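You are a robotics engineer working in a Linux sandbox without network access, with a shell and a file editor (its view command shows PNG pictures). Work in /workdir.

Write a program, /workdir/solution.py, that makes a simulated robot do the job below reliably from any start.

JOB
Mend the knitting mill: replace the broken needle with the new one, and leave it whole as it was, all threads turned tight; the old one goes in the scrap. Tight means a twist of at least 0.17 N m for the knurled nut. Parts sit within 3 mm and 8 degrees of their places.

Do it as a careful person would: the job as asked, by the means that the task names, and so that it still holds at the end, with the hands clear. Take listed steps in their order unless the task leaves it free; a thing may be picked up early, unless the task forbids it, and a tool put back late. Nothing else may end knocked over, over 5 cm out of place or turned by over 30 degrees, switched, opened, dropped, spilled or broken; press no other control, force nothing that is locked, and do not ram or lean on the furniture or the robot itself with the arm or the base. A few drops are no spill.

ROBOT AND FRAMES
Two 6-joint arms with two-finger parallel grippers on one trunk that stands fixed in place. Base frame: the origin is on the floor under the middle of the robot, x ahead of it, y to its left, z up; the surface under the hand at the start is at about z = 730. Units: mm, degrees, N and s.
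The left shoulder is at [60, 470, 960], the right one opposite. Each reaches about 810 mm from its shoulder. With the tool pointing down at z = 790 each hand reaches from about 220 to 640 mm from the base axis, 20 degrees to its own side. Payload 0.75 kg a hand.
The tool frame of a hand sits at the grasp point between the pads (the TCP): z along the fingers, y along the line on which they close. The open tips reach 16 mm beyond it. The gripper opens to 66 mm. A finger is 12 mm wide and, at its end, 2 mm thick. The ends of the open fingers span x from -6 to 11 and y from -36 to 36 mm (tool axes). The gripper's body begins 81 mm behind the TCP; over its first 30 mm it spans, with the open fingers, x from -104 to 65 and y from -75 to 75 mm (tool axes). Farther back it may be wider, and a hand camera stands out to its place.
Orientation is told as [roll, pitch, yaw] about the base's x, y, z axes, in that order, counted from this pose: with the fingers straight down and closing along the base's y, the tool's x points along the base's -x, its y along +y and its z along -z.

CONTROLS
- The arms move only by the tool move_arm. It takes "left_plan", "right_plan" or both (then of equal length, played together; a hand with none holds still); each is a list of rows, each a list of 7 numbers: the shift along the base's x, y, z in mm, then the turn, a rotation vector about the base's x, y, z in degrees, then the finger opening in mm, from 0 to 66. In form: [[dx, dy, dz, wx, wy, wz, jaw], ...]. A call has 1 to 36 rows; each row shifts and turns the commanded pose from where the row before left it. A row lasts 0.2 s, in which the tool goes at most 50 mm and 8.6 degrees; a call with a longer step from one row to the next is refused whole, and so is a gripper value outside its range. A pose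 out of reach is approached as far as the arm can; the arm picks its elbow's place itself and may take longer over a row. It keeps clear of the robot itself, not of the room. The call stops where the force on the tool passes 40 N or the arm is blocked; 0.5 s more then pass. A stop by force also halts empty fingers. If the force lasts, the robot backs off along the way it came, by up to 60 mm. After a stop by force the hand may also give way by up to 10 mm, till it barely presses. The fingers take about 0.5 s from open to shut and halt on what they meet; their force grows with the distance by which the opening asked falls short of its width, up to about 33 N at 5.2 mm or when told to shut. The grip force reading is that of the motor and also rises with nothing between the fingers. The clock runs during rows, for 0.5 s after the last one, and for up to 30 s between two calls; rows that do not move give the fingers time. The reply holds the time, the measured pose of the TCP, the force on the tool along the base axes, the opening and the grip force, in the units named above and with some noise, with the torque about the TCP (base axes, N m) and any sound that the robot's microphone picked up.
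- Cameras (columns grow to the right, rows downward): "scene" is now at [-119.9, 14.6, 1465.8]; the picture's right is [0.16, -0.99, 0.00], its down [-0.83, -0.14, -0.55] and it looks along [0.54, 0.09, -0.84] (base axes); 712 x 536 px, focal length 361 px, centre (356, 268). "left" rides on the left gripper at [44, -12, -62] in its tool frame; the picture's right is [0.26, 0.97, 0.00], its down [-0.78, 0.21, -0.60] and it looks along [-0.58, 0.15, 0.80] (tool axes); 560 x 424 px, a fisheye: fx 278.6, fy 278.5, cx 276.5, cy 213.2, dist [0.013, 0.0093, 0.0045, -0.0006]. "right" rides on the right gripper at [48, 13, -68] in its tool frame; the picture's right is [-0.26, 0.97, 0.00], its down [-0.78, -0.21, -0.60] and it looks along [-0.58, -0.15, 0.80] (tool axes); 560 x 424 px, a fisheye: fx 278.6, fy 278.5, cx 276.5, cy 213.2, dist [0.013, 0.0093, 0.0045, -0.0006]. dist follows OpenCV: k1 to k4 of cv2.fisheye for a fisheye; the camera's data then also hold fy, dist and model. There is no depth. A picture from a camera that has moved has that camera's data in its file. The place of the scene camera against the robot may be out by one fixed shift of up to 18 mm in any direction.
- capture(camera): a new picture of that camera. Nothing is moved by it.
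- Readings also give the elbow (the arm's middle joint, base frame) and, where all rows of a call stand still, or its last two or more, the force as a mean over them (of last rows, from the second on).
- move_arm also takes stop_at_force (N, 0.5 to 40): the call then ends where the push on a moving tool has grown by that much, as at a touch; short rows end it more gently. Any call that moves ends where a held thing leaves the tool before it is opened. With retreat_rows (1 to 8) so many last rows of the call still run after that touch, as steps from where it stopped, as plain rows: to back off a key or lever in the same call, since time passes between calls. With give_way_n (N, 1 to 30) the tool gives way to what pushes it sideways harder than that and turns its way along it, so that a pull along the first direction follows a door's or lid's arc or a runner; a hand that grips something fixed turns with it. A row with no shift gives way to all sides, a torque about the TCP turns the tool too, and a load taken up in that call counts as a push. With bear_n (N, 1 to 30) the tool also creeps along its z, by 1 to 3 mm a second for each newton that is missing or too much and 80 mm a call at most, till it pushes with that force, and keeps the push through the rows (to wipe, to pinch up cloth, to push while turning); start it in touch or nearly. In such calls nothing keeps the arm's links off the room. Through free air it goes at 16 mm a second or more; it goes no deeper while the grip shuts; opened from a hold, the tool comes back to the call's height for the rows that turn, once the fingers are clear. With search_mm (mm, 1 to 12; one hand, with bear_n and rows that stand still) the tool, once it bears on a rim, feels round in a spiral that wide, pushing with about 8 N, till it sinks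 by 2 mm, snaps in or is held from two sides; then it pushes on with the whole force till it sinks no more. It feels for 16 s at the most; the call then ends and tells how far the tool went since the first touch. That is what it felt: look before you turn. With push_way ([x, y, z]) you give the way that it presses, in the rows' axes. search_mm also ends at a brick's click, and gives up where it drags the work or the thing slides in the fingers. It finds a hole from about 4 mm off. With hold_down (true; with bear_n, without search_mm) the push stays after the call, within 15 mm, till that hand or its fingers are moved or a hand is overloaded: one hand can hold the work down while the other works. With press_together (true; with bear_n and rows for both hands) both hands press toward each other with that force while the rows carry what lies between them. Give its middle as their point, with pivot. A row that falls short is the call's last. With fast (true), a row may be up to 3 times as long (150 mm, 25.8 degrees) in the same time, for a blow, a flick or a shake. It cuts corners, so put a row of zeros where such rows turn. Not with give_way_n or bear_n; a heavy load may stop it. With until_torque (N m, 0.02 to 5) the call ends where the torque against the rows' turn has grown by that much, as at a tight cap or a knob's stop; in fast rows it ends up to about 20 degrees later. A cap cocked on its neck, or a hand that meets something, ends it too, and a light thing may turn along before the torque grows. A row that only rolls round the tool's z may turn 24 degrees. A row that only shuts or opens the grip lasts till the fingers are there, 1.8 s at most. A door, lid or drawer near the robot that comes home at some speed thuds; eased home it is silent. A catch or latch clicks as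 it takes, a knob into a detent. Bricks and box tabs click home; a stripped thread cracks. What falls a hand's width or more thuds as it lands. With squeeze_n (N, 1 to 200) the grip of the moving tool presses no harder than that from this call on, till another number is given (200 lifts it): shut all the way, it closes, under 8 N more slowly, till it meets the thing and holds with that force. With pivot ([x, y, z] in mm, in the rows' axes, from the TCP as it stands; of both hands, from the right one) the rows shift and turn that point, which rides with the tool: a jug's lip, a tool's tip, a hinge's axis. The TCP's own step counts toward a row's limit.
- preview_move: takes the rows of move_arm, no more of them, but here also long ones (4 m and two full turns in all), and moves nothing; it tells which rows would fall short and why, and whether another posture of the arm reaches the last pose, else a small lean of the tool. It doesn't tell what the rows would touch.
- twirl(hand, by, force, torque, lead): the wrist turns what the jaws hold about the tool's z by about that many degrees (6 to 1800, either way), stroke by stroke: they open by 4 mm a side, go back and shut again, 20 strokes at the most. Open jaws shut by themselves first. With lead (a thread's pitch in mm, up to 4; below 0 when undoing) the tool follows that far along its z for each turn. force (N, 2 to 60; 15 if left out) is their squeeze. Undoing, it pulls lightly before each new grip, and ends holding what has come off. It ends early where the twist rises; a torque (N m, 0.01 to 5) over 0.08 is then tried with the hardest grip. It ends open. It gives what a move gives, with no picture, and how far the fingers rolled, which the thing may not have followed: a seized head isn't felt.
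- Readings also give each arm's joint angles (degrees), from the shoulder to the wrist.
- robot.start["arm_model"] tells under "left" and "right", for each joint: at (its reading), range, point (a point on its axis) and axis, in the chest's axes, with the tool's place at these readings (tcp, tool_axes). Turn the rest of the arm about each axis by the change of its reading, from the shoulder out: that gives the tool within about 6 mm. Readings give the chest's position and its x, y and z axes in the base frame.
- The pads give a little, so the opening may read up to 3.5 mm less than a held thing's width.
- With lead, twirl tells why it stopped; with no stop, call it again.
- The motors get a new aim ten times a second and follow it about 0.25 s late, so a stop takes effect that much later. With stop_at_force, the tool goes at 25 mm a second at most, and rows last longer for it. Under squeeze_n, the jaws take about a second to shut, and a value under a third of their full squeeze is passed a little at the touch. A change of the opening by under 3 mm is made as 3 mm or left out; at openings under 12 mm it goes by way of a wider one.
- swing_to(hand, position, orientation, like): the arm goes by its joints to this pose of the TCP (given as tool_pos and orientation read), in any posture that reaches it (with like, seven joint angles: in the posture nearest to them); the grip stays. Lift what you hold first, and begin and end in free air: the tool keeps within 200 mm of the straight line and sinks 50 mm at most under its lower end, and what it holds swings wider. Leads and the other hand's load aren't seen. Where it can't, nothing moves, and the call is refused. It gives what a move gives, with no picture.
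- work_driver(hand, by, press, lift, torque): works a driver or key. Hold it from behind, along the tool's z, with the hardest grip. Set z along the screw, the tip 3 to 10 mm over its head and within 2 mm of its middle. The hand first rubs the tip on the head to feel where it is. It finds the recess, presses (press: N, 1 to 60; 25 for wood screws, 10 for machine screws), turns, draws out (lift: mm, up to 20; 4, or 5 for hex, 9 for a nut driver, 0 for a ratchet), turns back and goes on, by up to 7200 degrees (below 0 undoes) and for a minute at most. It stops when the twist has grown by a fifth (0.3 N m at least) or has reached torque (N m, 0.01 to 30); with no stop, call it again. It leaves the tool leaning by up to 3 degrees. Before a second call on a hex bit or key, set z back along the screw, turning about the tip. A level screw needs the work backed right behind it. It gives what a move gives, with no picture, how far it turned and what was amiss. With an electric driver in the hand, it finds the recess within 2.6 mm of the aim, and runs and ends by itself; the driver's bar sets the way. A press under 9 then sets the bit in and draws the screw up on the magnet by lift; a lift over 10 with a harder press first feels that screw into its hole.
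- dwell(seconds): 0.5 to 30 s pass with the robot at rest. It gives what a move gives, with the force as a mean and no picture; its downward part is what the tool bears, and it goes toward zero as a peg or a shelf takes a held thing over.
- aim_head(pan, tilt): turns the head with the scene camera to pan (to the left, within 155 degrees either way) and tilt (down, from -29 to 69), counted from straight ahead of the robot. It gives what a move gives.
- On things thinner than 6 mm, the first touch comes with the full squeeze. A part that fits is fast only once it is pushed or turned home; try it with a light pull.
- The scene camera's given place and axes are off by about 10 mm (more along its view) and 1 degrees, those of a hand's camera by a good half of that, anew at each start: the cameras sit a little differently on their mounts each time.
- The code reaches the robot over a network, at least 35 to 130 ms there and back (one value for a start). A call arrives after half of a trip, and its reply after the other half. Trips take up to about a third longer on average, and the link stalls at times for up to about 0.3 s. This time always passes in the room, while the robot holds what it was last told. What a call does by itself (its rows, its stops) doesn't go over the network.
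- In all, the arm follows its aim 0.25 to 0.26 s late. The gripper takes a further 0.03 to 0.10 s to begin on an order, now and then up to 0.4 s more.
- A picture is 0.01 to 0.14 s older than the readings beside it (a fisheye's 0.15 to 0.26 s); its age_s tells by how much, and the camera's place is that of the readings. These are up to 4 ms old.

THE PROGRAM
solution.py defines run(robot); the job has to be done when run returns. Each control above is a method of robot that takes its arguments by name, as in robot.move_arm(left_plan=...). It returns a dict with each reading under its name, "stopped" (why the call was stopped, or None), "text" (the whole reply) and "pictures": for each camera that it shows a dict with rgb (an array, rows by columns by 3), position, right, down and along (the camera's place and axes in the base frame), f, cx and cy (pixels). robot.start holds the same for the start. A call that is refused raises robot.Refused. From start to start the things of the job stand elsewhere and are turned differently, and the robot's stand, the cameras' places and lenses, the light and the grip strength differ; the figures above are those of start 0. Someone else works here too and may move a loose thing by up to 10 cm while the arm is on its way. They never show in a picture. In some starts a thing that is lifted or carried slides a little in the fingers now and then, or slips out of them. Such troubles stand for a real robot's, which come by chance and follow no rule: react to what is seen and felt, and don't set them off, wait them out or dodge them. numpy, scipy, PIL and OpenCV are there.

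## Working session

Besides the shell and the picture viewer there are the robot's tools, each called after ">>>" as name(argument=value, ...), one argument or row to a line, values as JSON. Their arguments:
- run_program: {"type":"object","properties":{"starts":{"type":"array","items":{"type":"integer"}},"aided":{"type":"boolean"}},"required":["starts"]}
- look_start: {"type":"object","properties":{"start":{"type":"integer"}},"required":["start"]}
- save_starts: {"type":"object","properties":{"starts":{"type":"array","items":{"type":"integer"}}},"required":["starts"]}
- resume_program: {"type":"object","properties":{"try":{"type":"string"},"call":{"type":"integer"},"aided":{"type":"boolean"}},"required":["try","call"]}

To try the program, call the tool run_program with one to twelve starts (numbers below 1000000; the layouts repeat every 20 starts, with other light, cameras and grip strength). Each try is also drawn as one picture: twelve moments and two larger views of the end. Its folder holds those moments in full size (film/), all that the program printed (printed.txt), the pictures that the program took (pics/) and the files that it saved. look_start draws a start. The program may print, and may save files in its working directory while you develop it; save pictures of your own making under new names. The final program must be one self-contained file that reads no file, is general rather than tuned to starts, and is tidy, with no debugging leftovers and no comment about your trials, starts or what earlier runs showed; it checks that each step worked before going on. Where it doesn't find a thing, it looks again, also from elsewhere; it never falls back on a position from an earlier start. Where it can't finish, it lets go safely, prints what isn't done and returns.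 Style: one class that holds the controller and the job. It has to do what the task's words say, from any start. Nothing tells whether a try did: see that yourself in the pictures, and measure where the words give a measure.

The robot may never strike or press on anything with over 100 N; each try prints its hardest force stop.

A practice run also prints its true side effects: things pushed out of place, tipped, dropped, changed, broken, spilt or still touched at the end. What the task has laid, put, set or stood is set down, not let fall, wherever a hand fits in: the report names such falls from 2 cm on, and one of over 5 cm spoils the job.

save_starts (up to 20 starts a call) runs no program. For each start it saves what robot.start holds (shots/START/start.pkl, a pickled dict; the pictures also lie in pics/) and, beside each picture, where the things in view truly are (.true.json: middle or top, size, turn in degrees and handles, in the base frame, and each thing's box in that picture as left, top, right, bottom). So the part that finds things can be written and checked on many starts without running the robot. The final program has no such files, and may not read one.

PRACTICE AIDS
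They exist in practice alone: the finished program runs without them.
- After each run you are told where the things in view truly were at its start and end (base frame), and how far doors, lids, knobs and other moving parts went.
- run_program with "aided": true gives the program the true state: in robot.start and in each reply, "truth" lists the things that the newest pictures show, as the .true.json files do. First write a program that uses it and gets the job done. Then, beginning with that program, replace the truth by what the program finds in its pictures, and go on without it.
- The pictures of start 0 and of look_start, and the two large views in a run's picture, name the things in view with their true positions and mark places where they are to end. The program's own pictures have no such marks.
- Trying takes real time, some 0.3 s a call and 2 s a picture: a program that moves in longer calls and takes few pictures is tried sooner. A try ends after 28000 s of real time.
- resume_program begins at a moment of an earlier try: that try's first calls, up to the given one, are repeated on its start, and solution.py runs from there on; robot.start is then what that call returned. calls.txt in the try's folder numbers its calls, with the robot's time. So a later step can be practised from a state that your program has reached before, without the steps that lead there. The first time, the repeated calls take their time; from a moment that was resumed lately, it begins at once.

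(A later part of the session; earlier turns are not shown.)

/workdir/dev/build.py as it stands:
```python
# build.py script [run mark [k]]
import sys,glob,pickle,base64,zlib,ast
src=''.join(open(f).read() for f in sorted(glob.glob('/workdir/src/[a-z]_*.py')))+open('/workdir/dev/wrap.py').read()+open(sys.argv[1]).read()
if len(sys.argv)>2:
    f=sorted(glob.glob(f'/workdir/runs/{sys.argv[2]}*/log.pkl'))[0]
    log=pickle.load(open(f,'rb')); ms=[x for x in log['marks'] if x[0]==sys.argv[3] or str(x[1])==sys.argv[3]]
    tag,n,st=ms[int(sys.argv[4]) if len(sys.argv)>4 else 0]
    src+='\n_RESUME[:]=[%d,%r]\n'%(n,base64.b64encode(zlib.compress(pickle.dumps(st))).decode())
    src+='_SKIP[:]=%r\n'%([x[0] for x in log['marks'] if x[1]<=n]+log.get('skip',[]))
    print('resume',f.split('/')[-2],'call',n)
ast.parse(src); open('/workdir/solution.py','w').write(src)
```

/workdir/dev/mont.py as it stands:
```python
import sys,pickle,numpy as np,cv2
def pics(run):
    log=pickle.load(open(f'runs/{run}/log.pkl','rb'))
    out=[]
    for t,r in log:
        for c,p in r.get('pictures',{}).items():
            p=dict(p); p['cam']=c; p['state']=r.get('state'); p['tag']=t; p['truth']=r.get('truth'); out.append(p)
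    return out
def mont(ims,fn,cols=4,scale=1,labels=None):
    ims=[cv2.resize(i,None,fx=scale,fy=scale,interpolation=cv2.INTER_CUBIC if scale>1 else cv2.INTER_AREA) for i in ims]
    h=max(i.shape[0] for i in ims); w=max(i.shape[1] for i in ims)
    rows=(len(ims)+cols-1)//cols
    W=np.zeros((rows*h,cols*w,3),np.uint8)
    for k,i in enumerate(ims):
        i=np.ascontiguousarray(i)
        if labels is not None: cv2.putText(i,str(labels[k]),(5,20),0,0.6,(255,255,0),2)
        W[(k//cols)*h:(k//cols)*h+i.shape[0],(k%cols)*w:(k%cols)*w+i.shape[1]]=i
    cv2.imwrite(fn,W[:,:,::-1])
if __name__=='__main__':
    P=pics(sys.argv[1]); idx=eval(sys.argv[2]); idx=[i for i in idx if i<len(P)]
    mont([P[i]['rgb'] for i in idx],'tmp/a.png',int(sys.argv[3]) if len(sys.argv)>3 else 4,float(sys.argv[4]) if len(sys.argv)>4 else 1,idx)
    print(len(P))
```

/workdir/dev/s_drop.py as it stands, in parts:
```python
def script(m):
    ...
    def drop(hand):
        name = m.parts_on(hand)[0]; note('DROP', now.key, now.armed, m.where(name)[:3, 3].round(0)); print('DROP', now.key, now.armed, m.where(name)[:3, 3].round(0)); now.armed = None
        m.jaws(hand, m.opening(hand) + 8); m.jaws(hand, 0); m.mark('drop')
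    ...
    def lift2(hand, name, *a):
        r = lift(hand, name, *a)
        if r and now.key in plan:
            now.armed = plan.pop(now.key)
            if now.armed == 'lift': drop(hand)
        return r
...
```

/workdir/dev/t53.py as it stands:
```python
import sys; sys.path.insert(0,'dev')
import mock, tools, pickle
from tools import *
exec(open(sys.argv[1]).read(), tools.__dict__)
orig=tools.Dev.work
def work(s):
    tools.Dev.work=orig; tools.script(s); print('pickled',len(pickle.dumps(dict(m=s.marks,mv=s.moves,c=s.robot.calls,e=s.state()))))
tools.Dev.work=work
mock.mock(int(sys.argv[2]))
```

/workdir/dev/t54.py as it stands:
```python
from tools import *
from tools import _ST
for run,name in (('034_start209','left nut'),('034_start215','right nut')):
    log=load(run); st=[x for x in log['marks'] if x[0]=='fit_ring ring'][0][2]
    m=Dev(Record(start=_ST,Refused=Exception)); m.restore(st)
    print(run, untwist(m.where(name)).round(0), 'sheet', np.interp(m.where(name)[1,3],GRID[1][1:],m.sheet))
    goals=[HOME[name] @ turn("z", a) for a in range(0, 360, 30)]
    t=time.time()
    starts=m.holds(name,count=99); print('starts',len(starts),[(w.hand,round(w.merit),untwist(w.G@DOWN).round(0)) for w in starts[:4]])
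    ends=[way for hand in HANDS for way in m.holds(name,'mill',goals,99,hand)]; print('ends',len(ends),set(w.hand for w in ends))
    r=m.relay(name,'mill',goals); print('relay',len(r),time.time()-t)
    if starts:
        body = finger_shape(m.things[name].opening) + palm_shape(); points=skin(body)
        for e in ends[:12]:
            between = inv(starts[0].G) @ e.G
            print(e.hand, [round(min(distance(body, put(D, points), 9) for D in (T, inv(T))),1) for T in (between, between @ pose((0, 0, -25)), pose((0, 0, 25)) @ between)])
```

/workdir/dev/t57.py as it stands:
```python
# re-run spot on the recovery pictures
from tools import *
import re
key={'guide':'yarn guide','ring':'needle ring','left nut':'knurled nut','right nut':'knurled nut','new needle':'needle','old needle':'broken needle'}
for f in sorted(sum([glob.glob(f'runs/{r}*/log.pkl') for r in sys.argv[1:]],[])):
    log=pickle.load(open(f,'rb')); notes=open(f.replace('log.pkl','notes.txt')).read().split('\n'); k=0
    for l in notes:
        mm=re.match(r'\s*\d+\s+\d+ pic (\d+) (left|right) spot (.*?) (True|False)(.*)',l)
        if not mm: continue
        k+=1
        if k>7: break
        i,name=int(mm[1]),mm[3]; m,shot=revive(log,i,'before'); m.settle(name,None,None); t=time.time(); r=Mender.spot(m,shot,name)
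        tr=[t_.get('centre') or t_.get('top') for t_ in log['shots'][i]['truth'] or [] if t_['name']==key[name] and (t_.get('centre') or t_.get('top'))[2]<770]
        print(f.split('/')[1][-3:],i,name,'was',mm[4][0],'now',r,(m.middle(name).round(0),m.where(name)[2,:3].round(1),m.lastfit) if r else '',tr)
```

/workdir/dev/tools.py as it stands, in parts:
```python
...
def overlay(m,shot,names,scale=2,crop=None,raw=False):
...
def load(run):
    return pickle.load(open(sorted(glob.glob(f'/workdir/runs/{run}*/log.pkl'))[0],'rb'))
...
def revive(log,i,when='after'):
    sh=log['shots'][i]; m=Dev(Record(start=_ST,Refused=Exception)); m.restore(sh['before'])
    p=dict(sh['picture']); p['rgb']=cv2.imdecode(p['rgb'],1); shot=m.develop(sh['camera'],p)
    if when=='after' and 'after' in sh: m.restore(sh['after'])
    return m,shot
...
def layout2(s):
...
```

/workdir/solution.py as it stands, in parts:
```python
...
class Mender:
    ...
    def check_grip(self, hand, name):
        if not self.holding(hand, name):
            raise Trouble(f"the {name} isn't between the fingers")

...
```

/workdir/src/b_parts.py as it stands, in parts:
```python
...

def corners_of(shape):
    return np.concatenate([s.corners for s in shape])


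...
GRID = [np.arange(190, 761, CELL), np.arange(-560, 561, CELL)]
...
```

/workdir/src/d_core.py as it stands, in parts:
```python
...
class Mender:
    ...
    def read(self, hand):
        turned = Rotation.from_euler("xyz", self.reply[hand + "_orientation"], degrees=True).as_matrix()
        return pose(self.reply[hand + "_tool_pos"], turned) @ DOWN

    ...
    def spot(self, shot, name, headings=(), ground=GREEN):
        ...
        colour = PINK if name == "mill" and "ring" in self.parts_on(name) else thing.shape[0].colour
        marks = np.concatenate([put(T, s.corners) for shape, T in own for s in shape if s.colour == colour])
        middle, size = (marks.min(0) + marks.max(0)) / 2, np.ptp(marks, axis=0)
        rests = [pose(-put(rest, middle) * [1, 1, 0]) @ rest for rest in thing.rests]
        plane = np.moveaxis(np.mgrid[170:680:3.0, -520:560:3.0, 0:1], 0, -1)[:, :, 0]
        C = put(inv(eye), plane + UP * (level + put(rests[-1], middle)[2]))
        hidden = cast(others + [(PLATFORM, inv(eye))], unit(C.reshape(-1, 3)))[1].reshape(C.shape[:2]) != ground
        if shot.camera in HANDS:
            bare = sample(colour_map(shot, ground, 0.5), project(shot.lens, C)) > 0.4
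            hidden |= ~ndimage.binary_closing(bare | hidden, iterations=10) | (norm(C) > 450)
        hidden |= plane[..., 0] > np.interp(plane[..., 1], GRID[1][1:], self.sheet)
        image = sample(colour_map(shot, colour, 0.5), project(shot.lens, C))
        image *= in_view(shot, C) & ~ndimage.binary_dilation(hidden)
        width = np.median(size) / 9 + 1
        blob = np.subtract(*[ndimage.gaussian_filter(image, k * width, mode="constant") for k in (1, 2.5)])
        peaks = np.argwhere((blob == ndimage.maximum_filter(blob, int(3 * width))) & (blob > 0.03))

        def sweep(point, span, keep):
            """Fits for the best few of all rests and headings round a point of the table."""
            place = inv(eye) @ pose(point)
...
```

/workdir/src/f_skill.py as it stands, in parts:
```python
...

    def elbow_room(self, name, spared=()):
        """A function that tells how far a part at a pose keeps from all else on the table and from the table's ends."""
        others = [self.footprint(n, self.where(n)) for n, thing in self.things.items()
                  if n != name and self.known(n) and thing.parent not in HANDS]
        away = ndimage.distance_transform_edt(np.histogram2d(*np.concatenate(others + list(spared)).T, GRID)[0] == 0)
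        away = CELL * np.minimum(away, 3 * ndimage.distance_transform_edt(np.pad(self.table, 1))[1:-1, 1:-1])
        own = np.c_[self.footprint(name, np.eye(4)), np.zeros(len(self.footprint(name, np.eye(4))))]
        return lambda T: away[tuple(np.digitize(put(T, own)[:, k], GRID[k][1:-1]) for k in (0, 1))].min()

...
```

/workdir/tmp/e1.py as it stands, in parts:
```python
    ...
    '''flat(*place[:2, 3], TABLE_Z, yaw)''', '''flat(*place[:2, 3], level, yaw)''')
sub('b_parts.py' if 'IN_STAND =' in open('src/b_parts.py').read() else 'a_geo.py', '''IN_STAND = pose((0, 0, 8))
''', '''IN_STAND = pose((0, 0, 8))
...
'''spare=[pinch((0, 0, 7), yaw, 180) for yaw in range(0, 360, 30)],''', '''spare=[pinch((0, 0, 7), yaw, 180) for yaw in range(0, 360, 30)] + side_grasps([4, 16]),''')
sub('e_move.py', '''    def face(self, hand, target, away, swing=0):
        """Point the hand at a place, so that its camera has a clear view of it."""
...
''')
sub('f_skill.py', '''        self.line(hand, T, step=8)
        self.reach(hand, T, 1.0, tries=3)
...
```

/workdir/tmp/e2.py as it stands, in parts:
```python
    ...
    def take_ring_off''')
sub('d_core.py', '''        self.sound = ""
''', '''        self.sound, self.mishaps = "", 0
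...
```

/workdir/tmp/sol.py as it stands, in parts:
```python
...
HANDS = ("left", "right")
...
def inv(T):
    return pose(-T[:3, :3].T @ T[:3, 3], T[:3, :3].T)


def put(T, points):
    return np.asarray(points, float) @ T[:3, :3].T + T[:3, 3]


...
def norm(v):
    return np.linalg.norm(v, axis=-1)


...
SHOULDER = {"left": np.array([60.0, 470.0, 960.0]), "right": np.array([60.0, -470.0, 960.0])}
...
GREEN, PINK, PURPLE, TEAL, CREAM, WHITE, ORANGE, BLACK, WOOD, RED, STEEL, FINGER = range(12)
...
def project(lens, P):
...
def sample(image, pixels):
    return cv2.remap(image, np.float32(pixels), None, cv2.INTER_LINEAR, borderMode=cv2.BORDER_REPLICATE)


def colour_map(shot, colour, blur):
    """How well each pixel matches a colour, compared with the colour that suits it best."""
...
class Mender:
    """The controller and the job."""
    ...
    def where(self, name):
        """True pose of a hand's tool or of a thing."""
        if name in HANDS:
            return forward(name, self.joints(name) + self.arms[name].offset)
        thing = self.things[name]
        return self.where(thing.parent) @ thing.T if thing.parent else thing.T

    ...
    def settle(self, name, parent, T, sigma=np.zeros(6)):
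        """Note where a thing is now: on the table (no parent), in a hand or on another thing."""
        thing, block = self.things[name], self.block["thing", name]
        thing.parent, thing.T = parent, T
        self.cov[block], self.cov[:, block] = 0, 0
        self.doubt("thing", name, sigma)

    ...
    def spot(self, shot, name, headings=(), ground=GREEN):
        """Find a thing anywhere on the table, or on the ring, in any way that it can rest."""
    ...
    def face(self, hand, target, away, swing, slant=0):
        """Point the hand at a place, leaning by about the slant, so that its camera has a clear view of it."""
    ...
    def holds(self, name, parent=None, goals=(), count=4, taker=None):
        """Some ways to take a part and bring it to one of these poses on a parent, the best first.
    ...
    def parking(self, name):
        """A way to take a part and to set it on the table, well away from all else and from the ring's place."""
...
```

View /workdir/tmp/a.png

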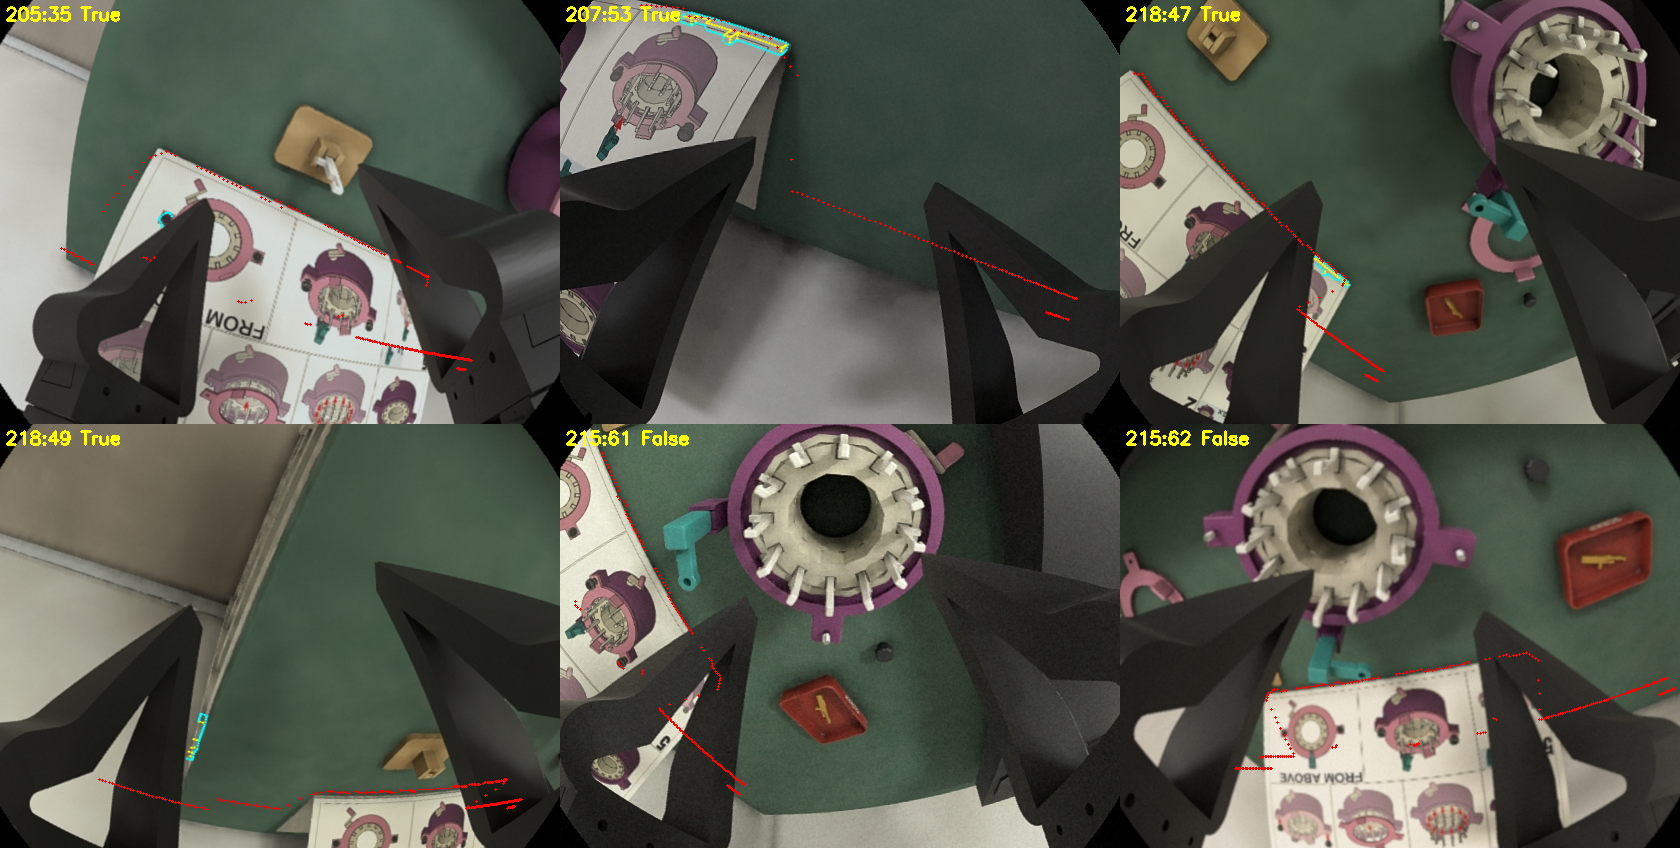

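```bash
cd /workdir && cat > tmp/e3.py <<'E'
import sys; sys.path.insert(0,'dev'); from ed import *
sub('d_core.py', '''            bare = sample(colour_map(shot, ground, 0.5), project(shot.lens, C)) > 0.4
            hidden |= ~ndimage.binary_closing(bare | hidden, iterations=10) | (norm(C) > 450)
''', '''            bare = sample(colour_map(shot, ground, 0.5), project(shot.lens, C)) > 0.4
            hidden |= ~ndimage.binary_dilation(bare, iterations=6) | (norm(C) > 450)
            hidden |= ~ndimage.binary_erosion(self.table, iterations=3)[cells_of(plane.clip([320, -999, 0]))]
''')
sub('b_parts.py', '''def corners_of(shape):''', '''def cells_of(points):
    """Where points lie in a map of the table."""
    return tuple(np.digitize(points[..., k], GRID[k][1:-1]) for k in (0, 1))


def corners_of(shape):''')
sub('e_move.py' if 'def elbow_room' in open('src/e_move.py').read() else 'f_skill.py', '''away[tuple(np.digitize(put(T, own)[:, k], GRID[k][1:-1]) for k in (0, 1))].min()''', '''away[cells_of(put(T, own))].min()''')
E
grep -n "^def corners_of" src/*.py; python tmp/e3.py; sed -i 's/m.lastfit) if r/0) if r/' dev/t57.py; python dev/t57.py 034 | cut -c1-150 | sed 's/array//g'
```

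```text
src/b_parts.py:82:def corners_of(shape):
201 33 right nut was T now True (([488., 138., 742.]), ([-1.,  0.,  0.]), 0) [[355.0, 259.0, 741.0]]
201 34 right nut was T now True (([484., 140., 741.]), ([ 0., -0.,  1.]), 0) [[355.0, 259.0, 741.0]]
204 25 left nut was T now True (([381., 165., 742.]), ([-1.,  0.,  0.]), 0) [[380.0, 166.0, 741.0]]
204 26 left nut was T now True (([382., 164., 742.]), ([-1.,  0.,  0.]), 0) [[380.0, 166.0, 741.0]]
205 34 right nut was F now False  [[490.0, 355.0, 741.0]]
205 35 right nut was T now False  [[490.0, 355.0, 741.0]]
205 38 right nut was F now False  [[490.0, 355.0, 741.0]]
205 39 right nut was T now False  [[490.0, 355.0, 741.0]]
205 42 right nut was F now False  [[490.0, 355.0, 741.0]]
205 43 right nut was T now False  [[490.0, 355.0, 741.0]]
205 46 right nut was F now False  [[490.0, 355.0, 741.0]]
207 47 new needle was F now True (([ 417., -173.,  732.]), ([-0.,  1.,  0.]), 0) [[425.0, -181.0, 732.0]]
207 48 new needle was T now True (([ 418., -174.,  732.]), ([-0.,  1.,  0.]), 0) [[425.0, -181.0, 732.0]]
207 52 new needle was T now True (([ 418., -174.,  732.]), ([-0.,  1.,  0.]), 0) [[425.0, -181.0, 732.0]]
207 53 new needle was F now False  [[425.0, -181.0, 732.0]]
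207 54 new needle was T now True (([ 418., -174.,  732.]), ([-0.,  1.,  0.]), 0) [[425.0, -181.0, 732.0]]
207 58 new needle was F now True (([ 418., -174.,  732.]), ([-0.,  1.,  0.]), 0) [[425.0, -181.0, 732.0]]
207 59 new needle was T now True (([ 418., -174.,  732.]), ([-0.,  1.,  0.]), 0) [[425.0, -181.0, 732.0]]
209 23 left nut was T now False  [[530.0, 174.0, 740.0]]
209 24 left nut was T now True (([532., 179., 739.]), ([-0.,  0., -1.]), 0) [[530.0, 174.0, 740.0]]
209 68 left nut was T now True (([533., 181., 739.]), ([-0.,  0., -1.]), 0) [[530.0, 174.0, 740.0]]
209 69 left nut was T now True (([532., 181., 739.]), ([-0.,  0., -1.]), 0) [[530.0, 174.0, 740.0]]
209 72 left nut was T now True (([533., 181., 739.]), ([-0.,  0., -1.]), 0) [[530.0, 174.0, 740.0]]
209 73 left nut was T now True (([533., 181., 739.]), ([-0.,  0., -1.]), 0) [[530.0, 174.0, 740.0]]
209 76 left nut was T now True (([532., 181., 739.]), ([-0.,  0., -1.]), 0) [[530.0, 174.0, 740.0]]
214 23 left nut was T now True (([500., 319., 741.]), ([ 0., -0.,  1.]), 0) [[501.0, 317.0, 741.0]]
214 24 left nut was T now True (([500., 319., 741.]), ([ 0., -0.,  1.]), 0) [[501.0, 317.0, 741.0]]
214 48 new needle was T now True (([341., -79., 736.]), ([1., 0., 0.]), 0) [[347.0, -77.0, 738.0]]
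215 35 right nut was T now True (([ 390., -219.,  739.]), ([-0.,  0., -1.]), 0) [[320.0, 136.0, 741.0]]
215 36 right nut was T now True (([ 390., -219.,  739.]), ([-0.,  0., -1.]), 0) [[320.0, 136.0, 741.0]]
215 46 old needle was T now True (([313.,  88., 732.]), ([-0., -1.,  0.]), 0) []
215 47 old needle was T now True (([313.,  88., 732.]), ([-0., -1.,  0.]), 0) []
215 61 ring was F now False  [[354.0, -382.0, 744.0]]
215 62 ring was T now False  [[354.0, -382.0, 744.0]]
215 63 ring was T now True (([ 358., -380.,  734.]), ([-0.,  0.,  1.]), 0) [[354.0, -382.0, 744.0]]
218 47 new needle was F now False  [[332.0, -128.0, 732.0]]
218 48 new needle was T now True (([386., 107., 732.]), ([-0.,  1.,  0.]), 0) [[332.0, -128.0, 732.0]]
218 49 new needle was T now False  [[332.0, -128.0, 732.0]]
218 54 new needle was T now False  [[332.0, -128.0, 732.0]]
218 55 new needle was F now False  [[332.0, -128.0, 732.0]]
218 56 new needle was T now True (([ 333., -135.,  732.]), ([-0., -1.,  0.]), 0) [[332.0, -128.0, 732.0]]
218 57 new needle was T now True (([ 334., -138.,  732.]), ([-0., -1.,  0.]), 0) [[332.0, -128.0, 732.0]]
```

```bash
cd /workdir && cat > dev/t59.py <<'E'
from tools import *
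from tools import _ST
log=load('034_start205')
for i in (33,37,41):
    m,shot=revive(log,i); m.settle('right nut',None,None); r=Mender.spot(m,shot,'right nut',ground=PINK)
    print(i,r,(inv(m.where('mill'))@m.where('right nut')).round(1)[:3,2:].T if r else '')
    if r and i==33:
        cv2.imwrite('tmp/a.png',overlay(m,shot,['right nut'],3,(600,500),raw=True)[...,::-1]); print('holds',len(m.holds('right nut',count=12)))
        try: w=m.parking('right nut'); print('park',w.hand,w.rest[:3,2:].T.round(1))
        except Trouble as e: print(e)
for s in range(20):
    m=layout2(s); m.sheet=revive(load('032_start1%02d'%s if glob.glob('runs/032_start1%02d'%s) else '034_start205'),10)[0].sheet; bad=[]
    m.travel=lambda *a: None
    for xy in product((240, 350, 460), range(-360, 361, 180)):
        p=np.r_[xy,730]; hand=min(HANDS,key=lambda h:norm(p-SHOULDER[h]))
        for sw in (30,-30,0):
            try: m.face(hand,p,150,sw)
            except Trouble: bad.append((xy,sw))
    if bad: print(s,bad)
E
python dev/t59.py; python dev/t54.py | grep -v "^right\|^left" | cut -c1-100
```

```text
33 True [[  0.    0.   -1. ]
 [ -3.1 -64.8 110. ]]
holds 4
park right [[   0.   -0.   -1.]
 [ 400. -420.  750.]]
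37 True [[  0.    0.   -1. ]
 [ -3.  -64.7 110. ]]
41 True [[  0.    0.   -1. ]
 [ -2.9 -64.8 110. ]]
034_start209 [532. 180. 750.  -6. 180.   0.] sheet 557.5
starts 0 []
ends 12 {'left'}
relay 0 5.603527545928955
034_start215 [ 389. -220.  750.   -8.  180.    0.] sheet 717.2224071961459
starts 13 [('right', 19, array([ -3.,   2.,  -9.,  47., 174.,  -0.])), ('right', 18, array([ -2.,   
ends 12 {'right'}
relay 3 2.49033522605896
```

View /workdir/tmp/a.png

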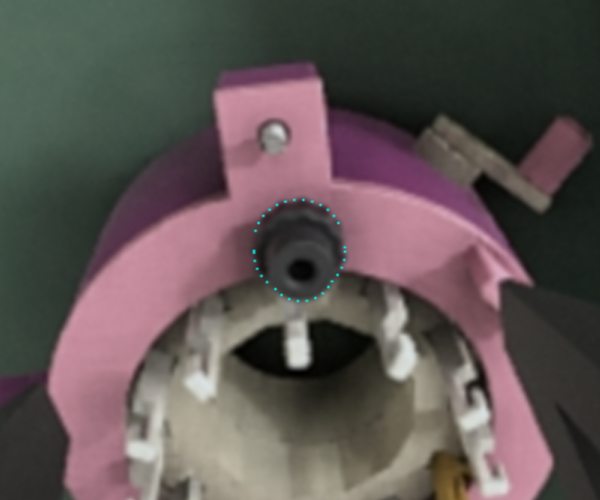

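```bash
cd /workdir && python - <<'E'
s=open('dev/s_drop.py').read()
s=s.replace("if now.armed == 'lift': drop(hand)","if now.armed == 'lift': drop(hand); m.check_grip(hand, name)")
open('dev/s_drop.py','w').write(s)
E
(timeout 560 python dev/mock.py 0 5 | tail -8 | cut -c1-200) & (timeout 560 python dev/t53.py dev/s_drop.py 4 | tail -5 | cut -c1-200); wait; python dev/build.py dev/s_drop.py; tail -1 solution.py
```

```text
fit_ring: the right arm was stopped on its way
ring goal 0 57
The mill is mended.
pickled 2073379
layout 4 calls 416 cpu 11
ring goal 0 59
The mill is mended.
layout 0 calls 402 cpu 11

ring goal 0 58
The mill is mended.
layout 5 calls 400 cpu 11

_SEED, _N, _W = 0, 3, np.ones(10)
```

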